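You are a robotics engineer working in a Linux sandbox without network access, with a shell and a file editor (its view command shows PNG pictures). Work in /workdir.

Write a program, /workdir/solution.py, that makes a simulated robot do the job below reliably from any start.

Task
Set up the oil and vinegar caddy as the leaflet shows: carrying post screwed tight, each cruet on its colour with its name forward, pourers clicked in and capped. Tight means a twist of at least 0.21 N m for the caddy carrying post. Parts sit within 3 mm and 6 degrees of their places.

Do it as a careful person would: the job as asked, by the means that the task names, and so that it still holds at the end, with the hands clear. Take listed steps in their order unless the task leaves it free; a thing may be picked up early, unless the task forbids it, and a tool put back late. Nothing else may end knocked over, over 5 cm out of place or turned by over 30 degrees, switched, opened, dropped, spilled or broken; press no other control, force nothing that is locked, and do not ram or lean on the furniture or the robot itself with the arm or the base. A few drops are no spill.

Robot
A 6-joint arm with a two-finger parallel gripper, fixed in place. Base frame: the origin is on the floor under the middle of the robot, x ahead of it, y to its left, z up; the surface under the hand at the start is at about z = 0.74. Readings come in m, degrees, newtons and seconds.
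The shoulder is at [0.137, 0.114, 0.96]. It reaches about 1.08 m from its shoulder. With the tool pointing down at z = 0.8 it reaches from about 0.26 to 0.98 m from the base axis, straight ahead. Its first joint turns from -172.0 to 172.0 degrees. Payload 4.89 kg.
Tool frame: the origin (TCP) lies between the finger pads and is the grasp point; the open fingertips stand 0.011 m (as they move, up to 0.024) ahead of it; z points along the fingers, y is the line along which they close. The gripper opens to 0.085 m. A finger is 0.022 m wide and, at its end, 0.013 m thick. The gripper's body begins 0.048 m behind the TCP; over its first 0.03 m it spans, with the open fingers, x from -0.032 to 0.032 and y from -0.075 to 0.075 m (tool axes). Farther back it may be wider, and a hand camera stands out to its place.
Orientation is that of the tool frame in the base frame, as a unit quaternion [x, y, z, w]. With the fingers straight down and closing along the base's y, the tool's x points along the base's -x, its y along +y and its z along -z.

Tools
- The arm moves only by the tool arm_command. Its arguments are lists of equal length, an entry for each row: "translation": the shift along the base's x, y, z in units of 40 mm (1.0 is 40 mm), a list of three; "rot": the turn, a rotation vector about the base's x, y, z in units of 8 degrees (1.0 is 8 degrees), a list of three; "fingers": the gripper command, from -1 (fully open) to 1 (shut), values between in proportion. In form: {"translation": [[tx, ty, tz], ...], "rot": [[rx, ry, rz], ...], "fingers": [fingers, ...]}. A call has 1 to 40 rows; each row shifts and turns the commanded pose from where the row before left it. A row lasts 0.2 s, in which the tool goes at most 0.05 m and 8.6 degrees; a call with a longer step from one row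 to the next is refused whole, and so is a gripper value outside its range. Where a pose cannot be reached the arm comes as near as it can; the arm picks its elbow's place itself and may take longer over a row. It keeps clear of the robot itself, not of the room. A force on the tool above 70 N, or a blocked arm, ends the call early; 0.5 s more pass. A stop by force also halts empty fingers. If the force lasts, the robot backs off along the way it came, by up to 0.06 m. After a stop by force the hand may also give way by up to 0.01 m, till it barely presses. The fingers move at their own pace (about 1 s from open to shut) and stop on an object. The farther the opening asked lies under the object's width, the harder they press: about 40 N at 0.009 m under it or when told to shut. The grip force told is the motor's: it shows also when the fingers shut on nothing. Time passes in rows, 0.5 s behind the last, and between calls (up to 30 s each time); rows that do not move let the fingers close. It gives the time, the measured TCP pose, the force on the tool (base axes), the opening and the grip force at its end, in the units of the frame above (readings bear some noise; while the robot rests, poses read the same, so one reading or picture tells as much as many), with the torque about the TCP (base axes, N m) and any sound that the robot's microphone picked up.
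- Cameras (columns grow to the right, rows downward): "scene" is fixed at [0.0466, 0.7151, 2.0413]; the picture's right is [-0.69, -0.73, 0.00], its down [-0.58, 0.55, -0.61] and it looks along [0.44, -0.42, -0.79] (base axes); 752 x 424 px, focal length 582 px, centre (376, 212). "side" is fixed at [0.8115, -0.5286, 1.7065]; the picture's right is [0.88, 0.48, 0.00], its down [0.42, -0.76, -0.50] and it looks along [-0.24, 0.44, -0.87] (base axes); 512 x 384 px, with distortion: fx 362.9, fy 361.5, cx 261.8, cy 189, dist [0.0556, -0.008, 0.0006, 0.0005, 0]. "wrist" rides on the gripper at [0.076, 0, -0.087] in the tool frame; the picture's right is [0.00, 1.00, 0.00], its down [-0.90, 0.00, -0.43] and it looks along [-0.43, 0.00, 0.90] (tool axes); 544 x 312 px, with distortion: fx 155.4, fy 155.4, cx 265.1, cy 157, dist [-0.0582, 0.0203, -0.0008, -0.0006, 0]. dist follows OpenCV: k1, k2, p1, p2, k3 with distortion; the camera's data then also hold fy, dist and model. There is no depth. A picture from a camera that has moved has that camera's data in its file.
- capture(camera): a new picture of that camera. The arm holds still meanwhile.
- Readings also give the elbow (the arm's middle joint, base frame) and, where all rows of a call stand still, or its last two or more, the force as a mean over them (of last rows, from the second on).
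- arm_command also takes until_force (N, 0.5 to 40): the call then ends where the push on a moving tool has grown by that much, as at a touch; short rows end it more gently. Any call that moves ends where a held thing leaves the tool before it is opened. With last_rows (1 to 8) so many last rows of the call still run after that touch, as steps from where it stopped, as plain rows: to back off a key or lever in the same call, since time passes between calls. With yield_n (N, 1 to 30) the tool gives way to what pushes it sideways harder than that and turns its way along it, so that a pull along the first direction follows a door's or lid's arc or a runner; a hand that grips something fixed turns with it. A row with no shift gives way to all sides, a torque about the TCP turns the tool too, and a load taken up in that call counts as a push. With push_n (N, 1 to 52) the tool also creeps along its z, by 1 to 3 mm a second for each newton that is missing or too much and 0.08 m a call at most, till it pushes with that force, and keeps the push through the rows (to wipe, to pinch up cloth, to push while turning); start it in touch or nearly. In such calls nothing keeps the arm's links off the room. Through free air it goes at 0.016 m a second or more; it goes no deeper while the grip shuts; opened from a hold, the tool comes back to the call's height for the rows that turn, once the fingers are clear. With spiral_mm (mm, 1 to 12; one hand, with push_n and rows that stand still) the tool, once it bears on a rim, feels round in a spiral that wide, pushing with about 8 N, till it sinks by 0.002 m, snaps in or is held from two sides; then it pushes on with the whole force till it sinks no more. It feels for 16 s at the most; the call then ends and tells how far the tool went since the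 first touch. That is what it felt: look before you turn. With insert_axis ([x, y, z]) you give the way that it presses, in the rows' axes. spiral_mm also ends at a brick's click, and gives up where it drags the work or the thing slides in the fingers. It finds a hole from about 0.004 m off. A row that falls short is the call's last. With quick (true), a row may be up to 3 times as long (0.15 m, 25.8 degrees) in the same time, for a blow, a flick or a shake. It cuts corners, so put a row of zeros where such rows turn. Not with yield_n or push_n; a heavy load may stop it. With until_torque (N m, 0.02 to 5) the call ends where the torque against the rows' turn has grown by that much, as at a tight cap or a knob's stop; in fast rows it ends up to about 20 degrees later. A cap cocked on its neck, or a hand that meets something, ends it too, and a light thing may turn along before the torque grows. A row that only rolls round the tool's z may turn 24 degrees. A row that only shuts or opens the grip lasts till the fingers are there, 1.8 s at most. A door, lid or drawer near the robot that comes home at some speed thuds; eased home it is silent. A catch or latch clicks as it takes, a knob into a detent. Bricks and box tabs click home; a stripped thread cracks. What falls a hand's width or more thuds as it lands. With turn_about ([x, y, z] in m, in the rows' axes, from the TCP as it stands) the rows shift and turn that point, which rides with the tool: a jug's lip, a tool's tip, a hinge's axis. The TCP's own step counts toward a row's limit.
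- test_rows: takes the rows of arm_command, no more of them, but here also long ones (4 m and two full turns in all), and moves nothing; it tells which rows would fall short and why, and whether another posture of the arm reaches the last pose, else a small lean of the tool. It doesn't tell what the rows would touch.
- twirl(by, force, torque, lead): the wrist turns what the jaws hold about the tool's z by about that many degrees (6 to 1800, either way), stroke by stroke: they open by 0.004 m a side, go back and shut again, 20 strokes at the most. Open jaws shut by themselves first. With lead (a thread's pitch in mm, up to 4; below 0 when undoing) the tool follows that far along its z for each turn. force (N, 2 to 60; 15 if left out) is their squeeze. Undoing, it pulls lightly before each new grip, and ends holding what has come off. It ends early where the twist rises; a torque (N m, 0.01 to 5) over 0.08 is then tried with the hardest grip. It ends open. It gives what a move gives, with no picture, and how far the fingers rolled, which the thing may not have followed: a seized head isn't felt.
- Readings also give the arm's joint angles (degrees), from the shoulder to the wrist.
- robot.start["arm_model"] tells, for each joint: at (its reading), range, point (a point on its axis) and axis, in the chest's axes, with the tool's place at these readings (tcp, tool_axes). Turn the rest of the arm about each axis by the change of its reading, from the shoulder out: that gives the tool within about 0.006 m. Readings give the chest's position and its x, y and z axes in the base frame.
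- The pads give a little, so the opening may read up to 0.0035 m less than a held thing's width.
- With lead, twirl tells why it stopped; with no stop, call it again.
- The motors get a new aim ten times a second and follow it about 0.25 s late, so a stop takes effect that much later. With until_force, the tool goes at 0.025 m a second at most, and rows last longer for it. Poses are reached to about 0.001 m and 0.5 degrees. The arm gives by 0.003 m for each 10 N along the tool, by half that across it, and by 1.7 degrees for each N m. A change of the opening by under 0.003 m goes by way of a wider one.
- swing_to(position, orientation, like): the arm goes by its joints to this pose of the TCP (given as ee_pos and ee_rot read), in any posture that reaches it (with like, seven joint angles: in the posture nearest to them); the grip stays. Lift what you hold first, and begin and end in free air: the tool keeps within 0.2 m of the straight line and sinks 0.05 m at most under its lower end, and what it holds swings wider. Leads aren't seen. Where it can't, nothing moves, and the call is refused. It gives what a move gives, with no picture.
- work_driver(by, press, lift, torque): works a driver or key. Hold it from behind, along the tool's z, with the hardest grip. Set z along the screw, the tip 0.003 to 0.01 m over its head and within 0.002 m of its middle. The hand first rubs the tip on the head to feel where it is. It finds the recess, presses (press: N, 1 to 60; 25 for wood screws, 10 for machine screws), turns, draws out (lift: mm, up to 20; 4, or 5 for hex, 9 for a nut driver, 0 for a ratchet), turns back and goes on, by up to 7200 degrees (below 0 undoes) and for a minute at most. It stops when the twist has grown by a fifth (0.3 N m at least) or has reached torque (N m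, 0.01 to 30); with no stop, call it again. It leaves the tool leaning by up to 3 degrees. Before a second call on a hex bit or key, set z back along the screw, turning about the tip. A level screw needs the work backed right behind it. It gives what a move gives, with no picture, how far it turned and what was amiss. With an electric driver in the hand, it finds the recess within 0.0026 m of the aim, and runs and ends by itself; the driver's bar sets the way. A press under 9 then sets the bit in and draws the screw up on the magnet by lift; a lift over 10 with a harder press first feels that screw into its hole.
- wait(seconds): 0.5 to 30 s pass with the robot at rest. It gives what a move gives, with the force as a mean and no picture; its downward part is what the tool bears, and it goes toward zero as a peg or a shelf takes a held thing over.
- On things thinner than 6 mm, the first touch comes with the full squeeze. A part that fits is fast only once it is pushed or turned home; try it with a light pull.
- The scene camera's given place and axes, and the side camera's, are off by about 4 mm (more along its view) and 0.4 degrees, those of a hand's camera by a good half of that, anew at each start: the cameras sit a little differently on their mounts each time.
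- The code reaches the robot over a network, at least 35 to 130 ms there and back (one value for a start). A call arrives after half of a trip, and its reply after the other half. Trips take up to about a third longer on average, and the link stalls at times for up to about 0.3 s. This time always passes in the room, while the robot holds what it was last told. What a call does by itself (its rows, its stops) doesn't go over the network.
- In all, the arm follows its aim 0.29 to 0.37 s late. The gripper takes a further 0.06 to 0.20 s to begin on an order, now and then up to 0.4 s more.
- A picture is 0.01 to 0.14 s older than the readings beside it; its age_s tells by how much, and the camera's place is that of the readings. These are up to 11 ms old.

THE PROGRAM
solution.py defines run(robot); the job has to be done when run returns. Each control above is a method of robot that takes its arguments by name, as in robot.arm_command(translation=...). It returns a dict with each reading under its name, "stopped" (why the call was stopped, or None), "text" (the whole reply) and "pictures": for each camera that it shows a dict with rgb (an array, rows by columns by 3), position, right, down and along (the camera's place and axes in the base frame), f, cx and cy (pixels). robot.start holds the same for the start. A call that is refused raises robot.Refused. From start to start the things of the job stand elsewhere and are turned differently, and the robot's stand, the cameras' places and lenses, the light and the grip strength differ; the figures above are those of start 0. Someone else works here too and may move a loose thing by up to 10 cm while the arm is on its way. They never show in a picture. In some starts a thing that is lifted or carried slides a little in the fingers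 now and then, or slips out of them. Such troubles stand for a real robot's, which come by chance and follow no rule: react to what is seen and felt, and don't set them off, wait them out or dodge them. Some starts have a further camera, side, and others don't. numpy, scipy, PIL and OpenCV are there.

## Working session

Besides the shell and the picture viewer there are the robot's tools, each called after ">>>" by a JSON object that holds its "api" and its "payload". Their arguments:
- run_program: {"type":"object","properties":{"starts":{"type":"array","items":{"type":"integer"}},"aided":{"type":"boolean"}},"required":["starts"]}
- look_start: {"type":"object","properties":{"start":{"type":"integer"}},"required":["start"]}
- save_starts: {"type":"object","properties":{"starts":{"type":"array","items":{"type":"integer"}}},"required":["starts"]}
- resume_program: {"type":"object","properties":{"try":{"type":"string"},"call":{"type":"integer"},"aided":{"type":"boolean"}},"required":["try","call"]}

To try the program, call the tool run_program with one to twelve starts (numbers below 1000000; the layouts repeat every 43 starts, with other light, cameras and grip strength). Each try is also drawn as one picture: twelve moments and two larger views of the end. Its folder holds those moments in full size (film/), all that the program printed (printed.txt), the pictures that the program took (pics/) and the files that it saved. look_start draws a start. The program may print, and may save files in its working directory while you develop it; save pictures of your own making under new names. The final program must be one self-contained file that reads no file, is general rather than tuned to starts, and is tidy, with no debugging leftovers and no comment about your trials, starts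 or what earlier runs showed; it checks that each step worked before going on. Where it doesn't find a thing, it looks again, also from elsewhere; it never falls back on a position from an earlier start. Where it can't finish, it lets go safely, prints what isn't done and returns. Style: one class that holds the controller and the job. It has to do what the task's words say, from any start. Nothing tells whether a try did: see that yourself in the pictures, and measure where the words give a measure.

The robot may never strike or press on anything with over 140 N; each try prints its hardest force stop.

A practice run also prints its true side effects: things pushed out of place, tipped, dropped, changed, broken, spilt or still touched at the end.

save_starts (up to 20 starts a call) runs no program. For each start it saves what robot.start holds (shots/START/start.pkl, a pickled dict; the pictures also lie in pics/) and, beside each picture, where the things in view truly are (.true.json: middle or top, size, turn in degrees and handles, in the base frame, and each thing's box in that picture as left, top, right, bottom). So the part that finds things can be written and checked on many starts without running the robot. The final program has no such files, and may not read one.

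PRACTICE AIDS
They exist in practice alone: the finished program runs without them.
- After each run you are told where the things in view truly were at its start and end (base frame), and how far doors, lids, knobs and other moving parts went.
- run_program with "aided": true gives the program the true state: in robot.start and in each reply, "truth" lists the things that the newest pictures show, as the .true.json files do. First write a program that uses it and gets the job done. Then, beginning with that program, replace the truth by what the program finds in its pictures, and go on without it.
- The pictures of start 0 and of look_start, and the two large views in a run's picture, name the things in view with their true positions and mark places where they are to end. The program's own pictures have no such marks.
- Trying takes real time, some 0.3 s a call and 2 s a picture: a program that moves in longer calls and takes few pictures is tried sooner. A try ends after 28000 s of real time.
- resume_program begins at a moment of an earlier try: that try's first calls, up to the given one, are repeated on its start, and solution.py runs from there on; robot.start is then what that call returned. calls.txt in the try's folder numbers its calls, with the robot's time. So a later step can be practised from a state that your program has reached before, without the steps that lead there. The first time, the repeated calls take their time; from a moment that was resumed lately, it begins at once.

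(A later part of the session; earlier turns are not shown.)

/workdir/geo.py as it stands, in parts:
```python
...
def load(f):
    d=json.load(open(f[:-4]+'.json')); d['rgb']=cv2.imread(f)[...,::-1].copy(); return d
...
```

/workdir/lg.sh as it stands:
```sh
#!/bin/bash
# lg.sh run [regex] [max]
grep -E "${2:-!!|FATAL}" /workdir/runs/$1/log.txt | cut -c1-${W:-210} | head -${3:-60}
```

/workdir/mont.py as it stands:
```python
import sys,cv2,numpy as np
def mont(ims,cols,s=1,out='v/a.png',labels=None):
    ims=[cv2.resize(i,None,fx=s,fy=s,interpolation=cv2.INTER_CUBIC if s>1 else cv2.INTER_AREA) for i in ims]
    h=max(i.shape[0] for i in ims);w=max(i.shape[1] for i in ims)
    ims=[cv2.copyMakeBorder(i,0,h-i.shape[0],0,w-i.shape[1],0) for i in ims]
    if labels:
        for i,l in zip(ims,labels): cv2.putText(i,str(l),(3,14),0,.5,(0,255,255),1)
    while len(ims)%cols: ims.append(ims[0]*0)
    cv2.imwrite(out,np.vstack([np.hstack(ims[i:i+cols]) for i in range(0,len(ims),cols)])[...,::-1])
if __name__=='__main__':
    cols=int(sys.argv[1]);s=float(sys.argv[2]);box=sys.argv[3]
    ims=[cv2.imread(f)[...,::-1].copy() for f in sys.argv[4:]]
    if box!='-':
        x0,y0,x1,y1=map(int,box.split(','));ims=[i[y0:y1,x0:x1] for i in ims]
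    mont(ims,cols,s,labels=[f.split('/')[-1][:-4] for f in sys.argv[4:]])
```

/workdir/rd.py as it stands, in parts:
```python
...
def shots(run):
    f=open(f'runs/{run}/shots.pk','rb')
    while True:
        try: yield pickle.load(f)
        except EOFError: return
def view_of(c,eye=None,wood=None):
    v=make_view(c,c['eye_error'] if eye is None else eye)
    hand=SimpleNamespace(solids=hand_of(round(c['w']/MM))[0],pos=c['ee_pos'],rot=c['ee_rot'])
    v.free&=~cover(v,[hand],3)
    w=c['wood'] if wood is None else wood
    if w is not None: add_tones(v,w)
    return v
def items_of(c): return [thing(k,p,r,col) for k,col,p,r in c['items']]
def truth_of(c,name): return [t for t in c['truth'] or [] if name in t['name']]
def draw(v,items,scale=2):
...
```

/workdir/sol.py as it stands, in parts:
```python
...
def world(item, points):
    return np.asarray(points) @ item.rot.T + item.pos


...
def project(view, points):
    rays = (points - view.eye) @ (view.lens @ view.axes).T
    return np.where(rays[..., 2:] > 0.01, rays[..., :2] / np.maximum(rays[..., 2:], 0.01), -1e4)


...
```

>>> {"api": "run_program", "payload": {"starts": [26,27,28,3,5], "aided": true}}

```text
start 26: the program ran to its end; ended at 699 s after 338 calls; force stops 0; side effects: none; picture: runs/029_start26/film.png
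truly, at the start (base frame, m): cruet caddy base middle [0.546, 0.14, 0.776], turned -90.0 degrees; black caddy pillar middle [0.459, 0.058, 0.76], turned 107.0 degrees; black caddy pillar middle [0.696, -0.37, 0.76], turned -82.0 degrees; caddy guard rail middle [0.686, 0.14, 0.757], turned -90.0 degrees; green cruet middle [0.602, 0.379, 0.801], turned -114.0 degrees; white dust cap middle [0.619, 0.105, 0.754], turned 70.0 degrees; yellow cruet middle [0.549, 0.486, 0.801], turned -91.0 degrees; white dust cap middle [0.472, -0.12, 0.754], turned 45.0 degrees; blue cruet middle [0.631, 0.476, 0.801], turned -87.0 degrees; white dust cap middle [0.542, -0.171, 0.754], turned 111.0 degrees; red cruet middle [0.722, 0.449, 0.801], turned -45.0 degrees; white dust cap middle [0.741, -0.231, 0.754], turned -145.0 degrees; caddy carrying post middle [0.619, 0.087, 0.772], turned -91.0 degrees; steel pourer middle [0.902, -0.191, 0.764], turned -51.0 degrees; steel pourer middle [0.528, -0.112, 0.764], turned -87.0 degrees; steel pourer middle [0.496, -0.218, 0.764], turned -8.0 degrees
truly, at the end (base frame, m): cruet caddy base middle [0.546, 0.14, 0.776], turned -90.0 degrees; black caddy pillar middle [0.546, -0.028, 0.782], turned 97.0 degrees; black caddy pillar middle [0.546, 0.308, 0.782], turned -22.0 degrees; caddy guard rail middle [0.657, 0.14, 0.757], turned -88.0 degrees; green cruet middle [0.602, 0.379, 0.801], turned -114.0 degrees; white dust cap middle [0.619, 0.105, 0.754], turned 70.0 degrees; yellow cruet middle [0.549, 0.486, 0.801], turned -91.0 degrees; white dust cap middle [0.472, -0.12, 0.754], turned 45.0 degrees; blue cruet middle [0.631, 0.476, 0.801], turned -87.0 degrees; white dust cap middle [0.542, -0.171, 0.754], turned 111.0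 degrees; red cruet middle [0.722, 0.449, 0.801], turned -45.0 degrees; white dust cap middle [0.741, -0.231, 0.754], turned -145.0 degrees; caddy carrying post middle [0.808, -0.14, 0.753], turned -100.0 degrees; steel pourer middle [0.902, -0.191, 0.764], turned -51.0 degrees; steel pourer middle [0.528, -0.112, 0.764], turned -87.0 degrees; steel pourer middle [0.496, -0.218, 0.764], turned -8.0 degrees
the rail: test drop.
the rail: there is no room for the hand at the rail.
the rail: there is no room for the hand at the rail.
the rail: there is no room for the hand at the rail.
Stopped, as the rail didn't work in 4 tries. Not done or not checked: the rail, the post, the green cruet, the yellow cruet, the blue cruet, the red cruet, the green pourer, the yellow pourer, the blue pourer, the red pourer, the green cap, the yellow cap, the blue cap, the red cap.

start 27: the program ran to its end; ended at 631 s after 318 calls; force stops 0; side effects: none; picture: runs/029_start27/film.png
truly, at the start (base frame, m): cruet caddy base middle [0.558, 0.2, 0.776], turned 95.0 degrees; black caddy pillar middle [0.578, -0.073, 0.76], turned 101.0 degrees; black caddy pillar middle [0.545, -0.029, 0.76], turned -29.0 degrees; caddy guard rail middle [0.71, 0.111, 0.757], turned -92.0 degrees; green cruet middle [0.692, 0.376, 0.801], turned 75.0 degrees; white dust cap middle [0.661, -0.363, 0.754], turned 147.0 degrees; yellow cruet middle [0.629, 0.481, 0.801], turned -33.0 degrees; white dust cap middle [0.814, -0.295, 0.754], turned 178.0 degrees; blue cruet middle [0.63, 0.624, 0.801], turned -65.0 degrees; white dust cap middle [0.788, 0.006, 0.754], turned 134.0 degrees; red cruet middle [0.531, 0.435, 0.801], turned -49.0 degrees; white dust cap middle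 [0.788, -0.243, 0.754], turned -102.0 degrees; caddy carrying post middle [0.562, -0.29, 0.804], turned -86.0 degrees; steel pourer middle [0.879, -0.229, 0.764], turned -26.0 degrees; steel pourer middle [0.572, -0.346, 0.764], turned -84.0 degrees; steel pourer middle [0.515, -0.118, 0.764], turned 87.0 degrees
truly, at the end (base frame, m): cruet caddy base middle [0.558, 0.2, 0.776], turned 95.0 degrees; black caddy pillar middle [0.571, 0.033, 0.782], turned 115.0 degrees; black caddy pillar middle [0.544, 0.368, 0.782], turned -14.0 degrees; caddy guard rail middle [0.596, 0.191, 0.765], turned 67.0 degrees; green cruet middle [0.692, 0.376, 0.801], turned 75.0 degrees; white dust cap middle [0.661, -0.363, 0.754], turned 147.0 degrees; yellow cruet middle [0.629, 0.481, 0.801], turned -33.0 degrees; white dust cap middle [0.814, -0.295, 0.754], turned 178.0 degrees; blue cruet middle [0.63, 0.624, 0.801], turned -65.0 degrees; white dust cap middle [0.788, 0.006, 0.754], turned 134.0 degrees; red cruet middle [0.531, 0.435, 0.801], turned -49.0 degrees; white dust cap middle [0.788, -0.243, 0.754], turned -102.0 degrees; caddy carrying post middle [0.562, -0.29, 0.804], turned -86.0 degrees; steel pourer middle [0.879, -0.229, 0.764], turned -26.0 degrees; steel pourer middle [0.572, -0.346, 0.764], turned -84.0 degrees; steel pourer middle [0.515, -0.118, 0.764], turned 87.0 degrees
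the rail: test drop.
the rail: the rail isn't where it was.
the rail: the rail isn't where it was.
the rail: the rail isn't where it was.
Stopped, as the rail didn't work in 4 tries. Not done or not checked: the rail, the post, the green cruet, the yellow cruet, the blue cruet, the red cruet, the green pourer, the yellow pourer, the blue pourer, the red pourer, the green cap, the yellow cap, the blue cap, the red cap.

start 28: the program ran to its end; ended at 684 s after 312 calls; force stops 0; side effects: none; picture: runs/029_start28/film.png
truly, at the start (base frame, m): cruet caddy base middle [0.569, 0.09, 0.776], turned 90.0 degrees; black caddy pillar middle [0.482, -0.118, 0.76], turned -37.0 degrees; black caddy pillar middle [0.841, -0.24, 0.76], turned 142.0 degrees; caddy guard rail middle [0.689, 0.086, 0.757], turned -89.0 degrees; green cruet middle [0.722, 0.343, 0.801], turned 44.0 degrees; white dust cap middle [0.749, -0.301, 0.754], turned -3.0 degrees; yellow cruet middle [0.471, 0.171, 0.801], turned -109.0 degrees; white dust cap middle [0.752, 0.044, 0.754], turned -122.0 degrees; blue cruet middle [0.774, 0.445, 0.801], turned 146.0 degrees; white dust cap middle [0.752, -0.034, 0.754], turned -17.0 degrees; red cruet middle [0.508, 0.455, 0.801], turned -156.0 degrees; white dust cap middle [0.467, -0.264, 0.754], turned -173.0 degrees; caddy carrying post middle [0.71, -0.258, 0.804], turned 27.0 degrees; steel pourer middle [0.486, -0.396, 0.764], turned 17.0 degrees; steel pourer middle [0.47, -0.225, 0.764], turned 83.0 degrees; steel pourer middle [0.645, -0.128, 0.764], turned 64.0 degrees
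truly, at the end (base frame, m): cruet caddy base middle [0.569, 0.09, 0.776], turned 90.0 degrees; black caddy pillar middle [0.568, -0.079, 0.782], turned -37.0 degrees; black caddy pillar middle [0.571, 0.257, 0.782], turned 172.0 degrees; caddy guard rail middle [0.569, 0.089, 0.798], turned 89.0 degrees; green cruet middle [0.722, 0.343, 0.801], turned 44.0 degrees; white dust cap middle [0.749, -0.301, 0.754], turned -3.0 degrees; yellow cruet middle [0.471, 0.171, 0.801], turned -109.0 degrees; white dust cap middle [0.752, 0.044, 0.754], turned -122.0 degrees; blue cruet middle [0.774, 0.445, 0.801], turned 146.0 degrees; white dust cap middle [0.752, -0.034, 0.754], turned -17.0 degrees; red cruet middle [0.508, 0.455, 0.801], turned -156.0 degrees; white dust cap middle [0.467, -0.264, 0.754], turned -173.0 degrees; caddy carrying post middle [0.71, -0.258, 0.804], turned 27.0 degrees; steel pourer middle [0.486, -0.396, 0.764], turned 17.0 degrees; steel pourer middle [0.47, -0.225, 0.764], turned 83.0 degrees; steel pourer middle [0.645, -0.128, 0.764], turned 64.0 degrees
the rail: test drop.

start 3: the program ran to its end; ended at 621 s after 316 calls; force stops 0; side effects: none; picture: runs/029_start3/film.png
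truly, at the start (base frame, m): cruet caddy base middle [0.645, 0.022, 0.776], turned -87.0 degrees; black caddy pillar middle [0.822, -0.11, 0.76], turned -49.0 degrees; black caddy pillar middle [0.558, -0.213, 0.76], turned 74.0 degrees; caddy guard rail middle [0.757, 0.01, 0.757], turned -90.0 degrees; green cruet middle [0.806, 0.322, 0.801], turned 153.0 degrees; white dust cap middle [0.62, -0.228, 0.754], turned 118.0 degrees; yellow cruet middle [0.577, 0.361, 0.801], turned -97.0 degrees; white dust cap middle [0.55, -0.16, 0.754], turned -19.0 degrees; blue cruet middle [0.682, 0.308, 0.801], turned 80.0 degrees; white dust cap middle [0.975, -0.197, 0.754], turned 80.0 degrees; red cruet middle [0.886, 0.446, 0.801], turned 139.0 degrees; white dust cap middle [0.604, -0.313, 0.754], turned 4.0 degrees; caddy carrying post middle [0.766, -0.459, 0.804], turned 57.0 degrees; steel pourer middle [0.883, -0.412, 0.764], turned -118.0 degrees; steel pourer middle [0.634, -0.467, 0.764], turned -149.0 degrees; steel pourer middle [0.629, -0.273, 0.764], turned -71.0 degrees
truly, at the end (base frame, m): cruet caddy base middle [0.645, 0.022, 0.776], turned -87.0 degrees; black caddy pillar middle [0.637, 0.19, 0.782], turned -36.0 degrees; black caddy pillar middle [0.653, -0.146, 0.782], turned 77.0 degrees; caddy guard rail middle [0.713, 0.024, 0.762], turned -87.0 degrees; green cruet middle [0.806, 0.322, 0.801], turned 153.0 degrees; white dust cap middle [0.62, -0.228, 0.754], turned 118.0 degrees; yellow cruet middle [0.577, 0.361, 0.801], turned -97.0 degrees; white dust cap middle [0.55, -0.16, 0.754], turned -19.0 degrees; blue cruet middle [0.682, 0.308, 0.801], turned 80.0 degrees; white dust cap middle [0.975, -0.197, 0.754], turned 80.0 degrees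; red cruet middle [0.886, 0.446, 0.801], turned 139.0 degrees; white dust cap middle [0.604, -0.313, 0.754], turned 4.0 degrees; caddy carrying post middle [0.766, -0.459, 0.804], turned 57.0 degrees; steel pourer middle [0.883, -0.412, 0.764], turned -118.0 degrees; steel pourer middle [0.634, -0.467, 0.764], turned -149.0 degrees; steel pourer middle [0.629, -0.273, 0.764], turned -71.0 degrees
the rail: test drop.
the rail: there is no room for the hand at the rail.
the rail: there is no room for the hand at the rail.
the rail: there is no room for the hand at the rail.
Stopped, as the rail didn't work in 4 tries. Not done or not checked: the rail, the post, the green cruet, the yellow cruet, the blue cruet, the red cruet, the green pourer, the yellow pourer, the blue pourer, the red pourer, the green cap, the yellow cap, the blue cap, the red cap.

start 5: the program ran to its end; ended at 523 s after 246 calls; force stops 0; side effects: none; picture: runs/029_start5/film.png
truly, at the start (base frame, m): cruet caddy base middle [0.654, 0.224, 0.776], turned -98.0 degrees; black caddy pillar middle [0.635, -0.055, 0.76], turned -142.0 degrees; black caddy pillar middle [0.588, -0.053, 0.76], turned 121.0 degrees; caddy guard rail middle [0.803, 0.182, 0.757], turned -95.0 degrees; green cruet middle [0.651, 0.561, 0.801], turned 92.0 degrees; white dust cap middle [0.812, -0.11, 0.754], turned -26.0 degrees; yellow cruet middle [0.626, 0.624, 0.801], turned 88.0 degrees; white dust cap middle [0.69, 0.006, 0.754], turned 23.0 degrees; blue cruet middle [0.785, 0.466, 0.801], turned 5.0 degrees; white dust cap middle [1.051, -0.04, 0.754], turned -169.0 degrees; red cruet middle [0.631, 0.462, 0.801], turned 44.0 degrees; white dust cap middle [0.556,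 -0.223, 0.754], turned -114.0 degrees; caddy carrying post middle [0.746, 0.144, 0.763], turned -157.0 degrees; steel pourer middle [0.833, -0.175, 0.764], turned 58.0 degrees; steel pourer middle [0.553, 0.064, 0.764], turned 165.0 degrees; steel pourer middle [0.608, -0.35, 0.764], turned -1.0 degrees
truly, at the end (base frame, m): cruet caddy base middle [0.654, 0.224, 0.776], turned -98.0 degrees; black caddy pillar middle [0.679, 0.39, 0.782], turned -142.0 degrees; black caddy pillar middle [0.63, 0.057, 0.782], turned 133.0 degrees; caddy guard rail middle [0.655, 0.224, 0.798], turned -98.0 degrees; green cruet middle [0.651, 0.561, 0.801], turned 92.0 degrees; white dust cap middle [0.812, -0.11, 0.754], turned -26.0 degrees; yellow cruet middle [0.626, 0.624, 0.801], turned 88.0 degrees; white dust cap middle [0.69, 0.006, 0.754], turned 23.0 degrees; blue cruet middle [0.785, 0.466, 0.801], turned 5.0 degrees; white dust cap middle [1.051, -0.04, 0.754], turned -169.0 degrees; red cruet middle [0.631, 0.462, 0.801], turned 44.0 degrees; white dust cap middle [0.556, -0.223, 0.754], turned -114.0 degrees; caddy carrying post middle [0.874, -0.048, 0.753], turned -82.0 degrees; steel pourer middle [0.833, -0.175, 0.764], turned 58.0 degrees; steel pourer middle [0.553, 0.064, 0.764], turned 165.0 degrees; steel pourer middle [0.608, -0.35, 0.764], turned -1.0 degrees
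the rail: test drop.
```

```bash
cd /workdir; cat > t57.py <<'EOF'
from rd import *
from mont import mont
ims=[];lab=[]
for run,ns in (('029_start27',(1,5,26,27)),('029_start26',(1,26))):
    S=list(shots(run))
    for n in ns: ims.append(view_of(S[n]).rgb[::-1,::-1].copy()); lab.append(f'{run} {n}')
mont(ims,2,1.4,labels=lab)
EOF
python t57.py
```

```text
(no output)
```

View /workdir/v/a.png

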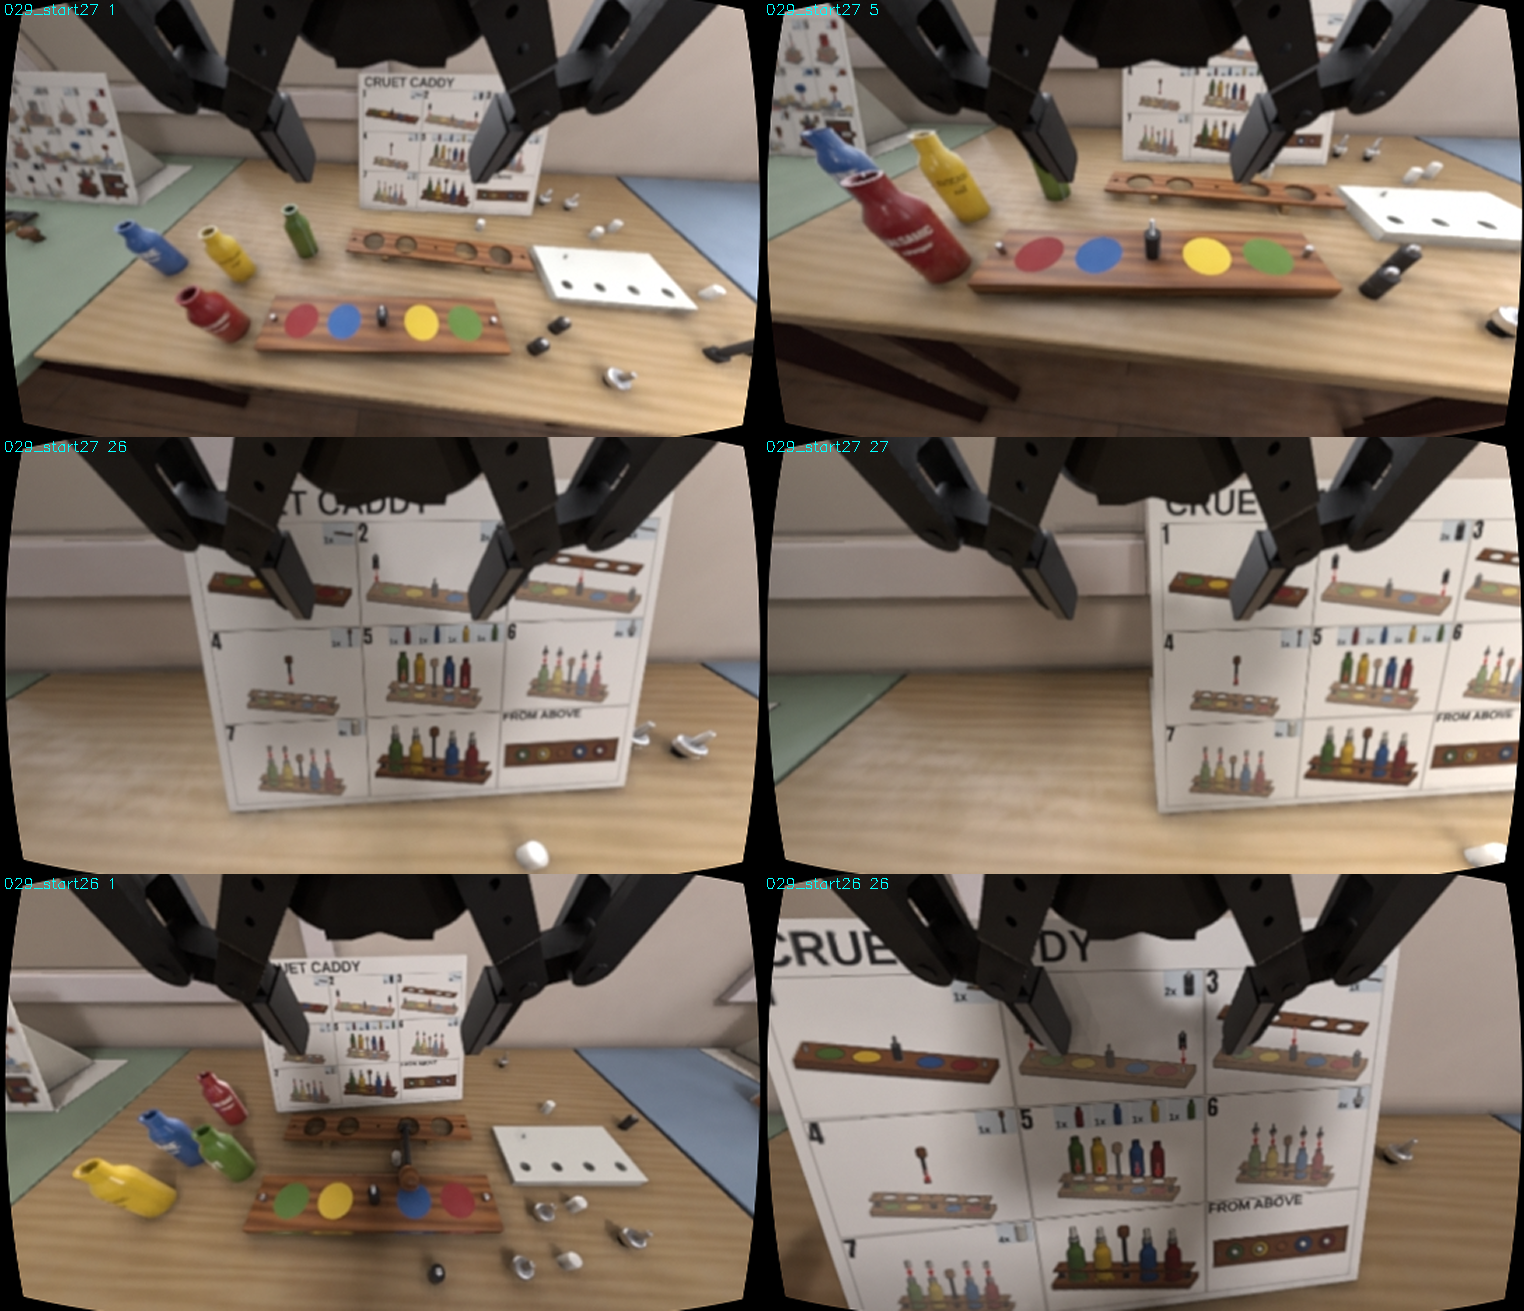

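>>> {"api": "look_start", "payload": {"start": 27}}

```text
time: 0.0
ee_pos: [0.6052, 0.0471, 1.0242]
ee_rot: [0.0, 1.0, 0.0, 0.0]
force: [0.1, 0.3, 0.2]
wrist_torque: [-0.03, -0.01, 0.0]
gripper_width: 0.0852
finger_force: 0.0
joint angles: [-9.2, 7.5, 0.0, 99.5, 107.0, 90.0, -9.3]
elbow: [0.1148, -0.0011, 1.38]
chest position: [0.0001, 0.0002, 0.9601]
chest axes: [[1.0, 0.0004, 0.0], [-0.0004, 1.0, 0.0], [0.0, 0.0, 1.0]]
pictures: runs/030_start27/pics/000_scene.png, runs/030_start27/pics/000_wrist.png, runs/030_start27/pics/000_side.png
```

View /workdir/runs/030_start27/pics/000_side.png

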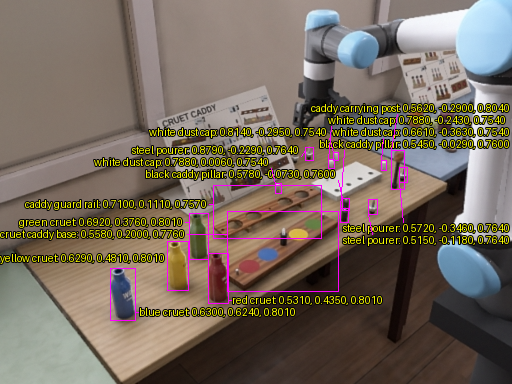

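```bash
cd /workdir; ls runs/030_start27/pics; for s in $(ls shots | sort -n); do python - <<EOF
import json,glob
f=glob.glob('shots/$s/pics/*scene*.true.json')+glob.glob('shots/$s/*scene*.true.json')
if f:
    T=json.load(open(f[0])); T=T if isinstance(T,list) else list(T.values())[0]
    b=[t for t in T if 'base' in t['name']][0]
    print($s,b['yaw'],end='; ')
    if $s==27: print(b)
EOF
done
```

```text
000_scene.json
000_scene.png
000_side.json
000_side.png
000_wrist.json
000_wrist.pngTraceback (most recent call last):
  File "<stdin>", line 5, in <module>
TypeError: 'float' object is not iterable
Traceback (most recent call last):
  File "<stdin>", line 5, in <module>
TypeError: 'float' object is not iterable
Traceback (most recent call last):
  File "<stdin>", line 5, in <module>
TypeError: 'float' object is not iterable
Traceback (most recent call last):
  File "<stdin>", line 5, in <module>
TypeError: 'float' object is not iterable
Traceback (most recent call last):
  File "<stdin>", line 5, in <module>
TypeError: 'float' object is not iterable
Traceback (most recent call last):
  File "<stdin>", line 5, in <module>
TypeError: 'float' object is not iterable
Traceback (most recent call last):
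  File "<stdin>", line 5, in <module>
TypeError: 'float' object is not iterable
Traceback (most recent call last):
  File "<stdin>", line 5, in <module>
TypeError: 'float' object is not iterable
Traceback (most recent call last):
  File "<stdin>", line 5, in <module>
TypeError: 'float' object is not iterable
Traceback (most recent call last):
  File "<stdin>", line 5, in <module>
TypeError: 'float' object is not iterable
Traceback (most recent call last):
  File "<stdin>", line 5, in <module>
TypeError: 'float' object is not iterable
Traceback (most recent call last):
  File "<stdin>", line 5, in <module>
TypeError: 'float' object is not iterable
Traceback (most recent call last):
  File "<stdin>", line 5, in <module>
TypeError: 'float' object is not iterable
Traceback (most recent call last):
  File "<stdin>", line 5, in <module>
TypeError: 'float' object is not iterable
Traceback (most recent call last):
  File "<stdin>", line 5, in <module>
TypeError: 'float' object is not iterable
Traceback (most recent call last):
  File "<stdin>", line 5, in <module>
TypeError: 'float' object is not iterable
Traceback (most recent call last):
  File "<stdin>", line 5, in <module>
TypeError: 'float' object is not iterable
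Traceback (most recent call last):
  File "<stdin>", line 5, in <module>
TypeError: 'float' object is not iterable
Traceback (most recent call last):
  File "<stdin>", line 5, in <module>
TypeError: 'float' object is not iterable
Traceback (most recent call last):
  File "<stdin>", line 5, in <module>
TypeError: 'float' object is not iterable
Traceback (most recent call last):
  File "<stdin>", line 5, in <module>
TypeError: 'float' object is not iterable
Traceback (most recent call last):
  File "<stdin>", line 5, in <module>
TypeError: 'float' object is not iterable
Traceback (most recent call last):
  File "<stdin>", line 5, in <module>
TypeError: 'float' object is not iterable
Traceback (most recent call last):
  File "<stdin>", line 5, in <module>
TypeError: 'float' object is not iterable
Traceback (most recent call last):
  File "<stdin>", line 5, in <module>
TypeError: 'float' object is not iterable
Traceback (most recent call last):
  File "<stdin>", line 5, in <module>
TypeError: 'float' object is not iterable
Traceback (most recent call last):
  File "<stdin>", line 5, in <module>
TypeError: 'float' object is not iterable
Traceback (most recent call last):
  File "<stdin>", line 5, in <module>
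TypeError: 'float' object is not iterable
Traceback (most recent call last):
  File "<stdin>", line 5, in <module>
TypeError: 'float' object is not iterable
Traceback (most recent call last):
  File "<stdin>", line 5, in <module>
TypeError: 'float' object is not iterable
Traceback (most recent call last):
  File "<stdin>", line 5, in <module>
TypeError: 'float' object is not iterable
Traceback (most recent call last):
  File "<stdin>", line 5, in <module>
TypeError: 'float' object is not iterable
```

```bash
cd /workdir; python - <<'EOF' 2>&1 | tail -5
import json,glob,os
out=[]
for s in sorted(os.listdir('shots'),key=int):
    f=glob.glob(f'shots/{s}/**/*scene*.true.json',recursive=True)
    T=json.load(open(f[0])); T=T if isinstance(T,list) else [v for v in T.values() if isinstance(v,list)][0]
    b=[t for t in T if 'base' in t['name']]
    out.append(f"{s}:{b[0]['yaw'] if b else None}")
    if s=='27': print(b, list(json.load(open(f[0])).keys()))
print(' '.join(out))
EOF
```

```text
[{'name': 'cruet caddy base', 'centre': [0.558, 0.2, 0.776], 'size': [0.37, 0.082, 0.072], 'yaw': 95.0, 'tilt': 0, 'foot_top_z': [0.74, 0.812], 'box': [211, 187, 389, 287]}] ['time_s', 'things']
0:89.0 1:-91.0 2:46.0 3:-87.0 4:82.0 5:-98.0 6:-92.0 7:-92.0 8:-89.0 9:-93.0 10:-87.0 11:-93.0 12:-80.0 13:-90.0 14:-95.0 15:-94.0 16:-95.0 17:-99.0 18:-91.0 19:-86.0 20:-96.0 21:-90.0 22:-91.0 23:-89.0 24:-88.0 25:85.0 26:-90.0 27:95.0 28:90.0 29:-83.0 30:-92.0 31:87.0
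```

```bash
cd /workdir; cat > t57.py <<'EOF'
from rd import *
from mont import mont
ims=[];lab=[]
for run,ns in (('029_start26',(5,7)),('029_start27',(5,7)),('029_start3',(5,7))):
    S=list(shots(run))
    for n in ns:
        v=view_of(S[n]); b=items_of(S[10])[0]; q=project(v,world(b,b.solids[0].corners)); lo=np.maximum(np.int32(q.min(0))-15,0); hi=np.int32(q.max(0))+15
        ims.append(v.rgb[lo[1]:hi[1],lo[0]:hi[0]][::-1,::-1].copy()); lab.append(f'{run} {n}')
mont(ims,2,2.4,labels=lab)
EOF
python t57.py
```

```text
(no output)
```

View /workdir/v/a.png

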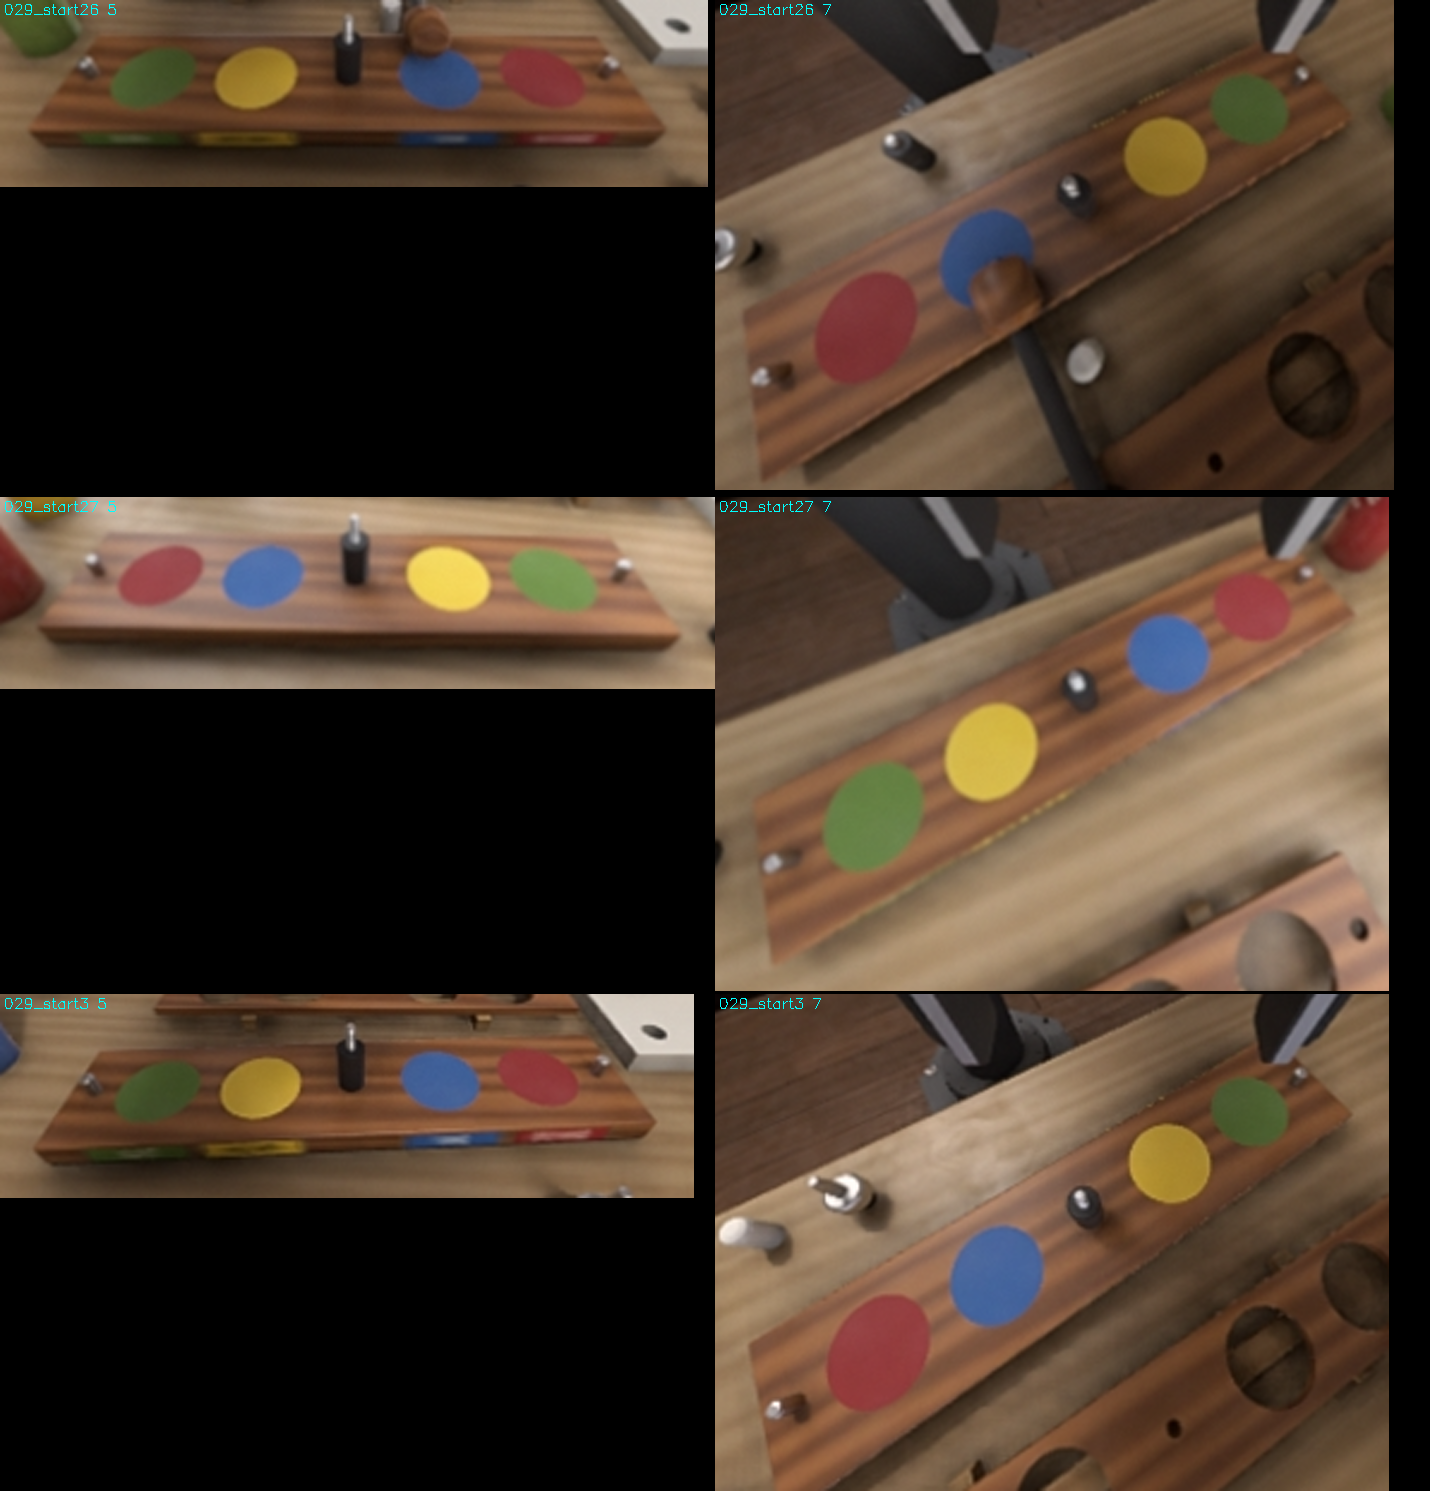

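```bash
cd /workdir; cat > t58.py <<'EOF'
from rd import *
from mont import mont
ims=[];lab=[]
for run in ('029_start26','029_start27','029_start3'):
    S=list(shots(run)); ns=[n for n,c in enumerate(S) if 'look_at_rail' in c['who'] and 'inspect' in c['who']][-2:]
    for n in ns:
        v=view_of(S[n]); ims.append(draw(v,items_of(S[n]),1)[:230,60:480][::-1,::-1].copy()); lab.append(f'{run} {n}')
    print(run,ns,truth_of(S[n],'rail'))
mont(ims,2,1.7,labels=lab)
EOF
python t58.py; for s in 26 27 28 3 5; do W=170 ./lg.sh 029_start$s 'DROP|inspect rail|rail@' 6; done
```

```text
029_start26 [128, 129] [{'name': 'caddy guard rail', 'centre': [0.657, 0.14, 0.757], 'size': [0.36, 0.058, 0.007], 'yaw': -88.0, 'tilt': 0, 'foot_top_z': [0.754, 0.761]}]
029_start27 [124, 125] [{'name': 'caddy guard rail', 'centre': [0.596, 0.191, 0.765], 'size': [0.36, 0.058, 0.007], 'yaw': 67.0, 'tilt': 0, 'foot_top_z': [0.762, 0.769]}]
029_start3 [124, 125] [{'name': 'caddy guard rail', 'centre': [0.713, 0.024, 0.762], 'size': [0.36, 0.058, 0.007], 'yaw': -87.0, 'tilt': 172, 'foot_top_z': [0.754, 0.77]}]
[151|51] inspect rail@[685.3 139.7 757.1] t0 L0.60 S0.73 err[-0.7 -0.3  0.1] t0 dyaw -0.1
[162|52] DROP rail 3 10 [600.8 139.9 849.2] in base [  0.1  56.1 109.8]
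[172|54]    seen rail@[544.8 139.8 794.8] t0 L0.45 S0.25 err[-112.2   -0.2   37.8] t0 dyaw -2.0
[221|78] inspect rail@[656.8 140.  757.1] t0 L0.64 S0.76 err[-0.2  0.   0.1] t0 dyaw -0.1
[228|80]    seen rail@[544.7 140.  795. ] t0 L0.45 S0.26 err[-112.3   -0.    38. ] t0 dyaw -1.9
[277|104] inspect rail@[656.8 139.7 757.1] t0 L0.63 S0.74 err[-0.2 -0.3  0.1] t0 dyaw -0.1
[131|47] inspect rail@[710.3 112.3 757.9] t0 L0.63 S0.67 err[0.3 1.3 0.9] t0 dyaw -0.5
[142|48] DROP rail 25 30 [557.9 201.5 839.2] in base [ 0.  0. 99.]
[152|50]    seen rail@[557.1 201.  795. ] t0 L0.45 S0.24 err[-38.9  10.   30. ] t0 dyaw 27.0
    rail@[599.8 194.5 757.7] t0 L0.36 S0.22 err[ 3.8  3.5 -7.3] t0 dyaw 179.6
[208|76]    seen rail@[557.  201.2 795.1] t0 L0.45 S0.24 err[-39.   10.2  30.1] t0 dyaw 27.0
    rail@[599.  191.9 757.7] t0 L0.36 S0.24 err[ 3.   0.9 -7.3] t0 dyaw 179.1
[174|68] inspect rail@[688.6  85.3 758.2] t0 L0.47 S0.75 err[-0.4 -0.7  1.2] t0 dyaw 0.2
[185|69] DROP rail 1 33 [681.1  82.1 789.8] in base [  -5.5 -112.6   49.4]
[195|71]    seen rail@[566.6  88.7 798. ] t0 L0.45 S0.25 err[-118.4    1.7   41. ] t0 dyaw 177.3
[287|116] inspect rail@[684.7  86.2 758.2] t0 L0.48 S0.73 err[-0.3 -0.8  1.2] t0 dyaw 0.1
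[299|118]    held rail@[569.5  88.1 842.5] t0 L0.00 S0.00 err[0.5 1.1 0.5] t0 dyaw 0.2
[311|120] check_seat off [ 0.1 -0.7  0.4] rail@[568.7  87.6 798.3] t0 L0.45 S0.81 err[-0.3 -1.4  0.3] t0 dyaw 0.3
[129|47] inspect rail@[756.6   9.6 757.5] t0 L0.61 S0.77 err[-0.4 -0.4  0.5] t0 dyaw -0.1
[140|48] DROP rail 6 10 [644.6  21.7 848.7] in base [  0.   0. 109.]
[150|50]    seen rail@[645.6  21.8 797. ] t0 L0.45 S0.25 err[-67.4  -2.2  35. ] t172 dyaw -0.4
    rail@[713.   22.1 757.3] t0 L0.68 S0.44 err[ 0.  -1.9 -4.7] t172 dyaw 0.4
[199|74] inspect rail@[712.8  23.1 757.6] t0 L0.68 S0.44 err[-0.2 -0.9 -4.4] t172 dyaw 0.4
[206|76]    seen rail@[645.8  21.5 796.6] t0 L0.45 S0.25 err[-67.2  -2.5  34.6] t172 dyaw -0.5
[151|51] inspect rail@[804.2 180.5 757.6] t0 L0.53 S0.64 err[ 1.2 -1.5  0.6] t0 dyaw -0.4
[162|52] DROP rail 0 11 [803.7 181.2 789.1] in base [ 19.6 153.   49.3]
[172|54]    seen rail@[655.2 223.2 794.3] t0 L0.45 S0.28 err[-147.8   41.2   37.3] t0 dyaw -3.1
    rail@[805.3 181.2 757.3] t0 L0.53 S0.67 err[ 2.3 -0.8  0.3] t0 dyaw -0.4
[221|78] inspect rail@[805.1 181.3 757.6] t0 L0.53 S0.67 err[ 2.1 -0.7  0.6] t0 dyaw -0.4
[233|80]    held rail@[655.9 223.  842. ] t0 L0.00 S0.00 err[-0.1 -1.  -0. ] t0 dyaw -0.2
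```

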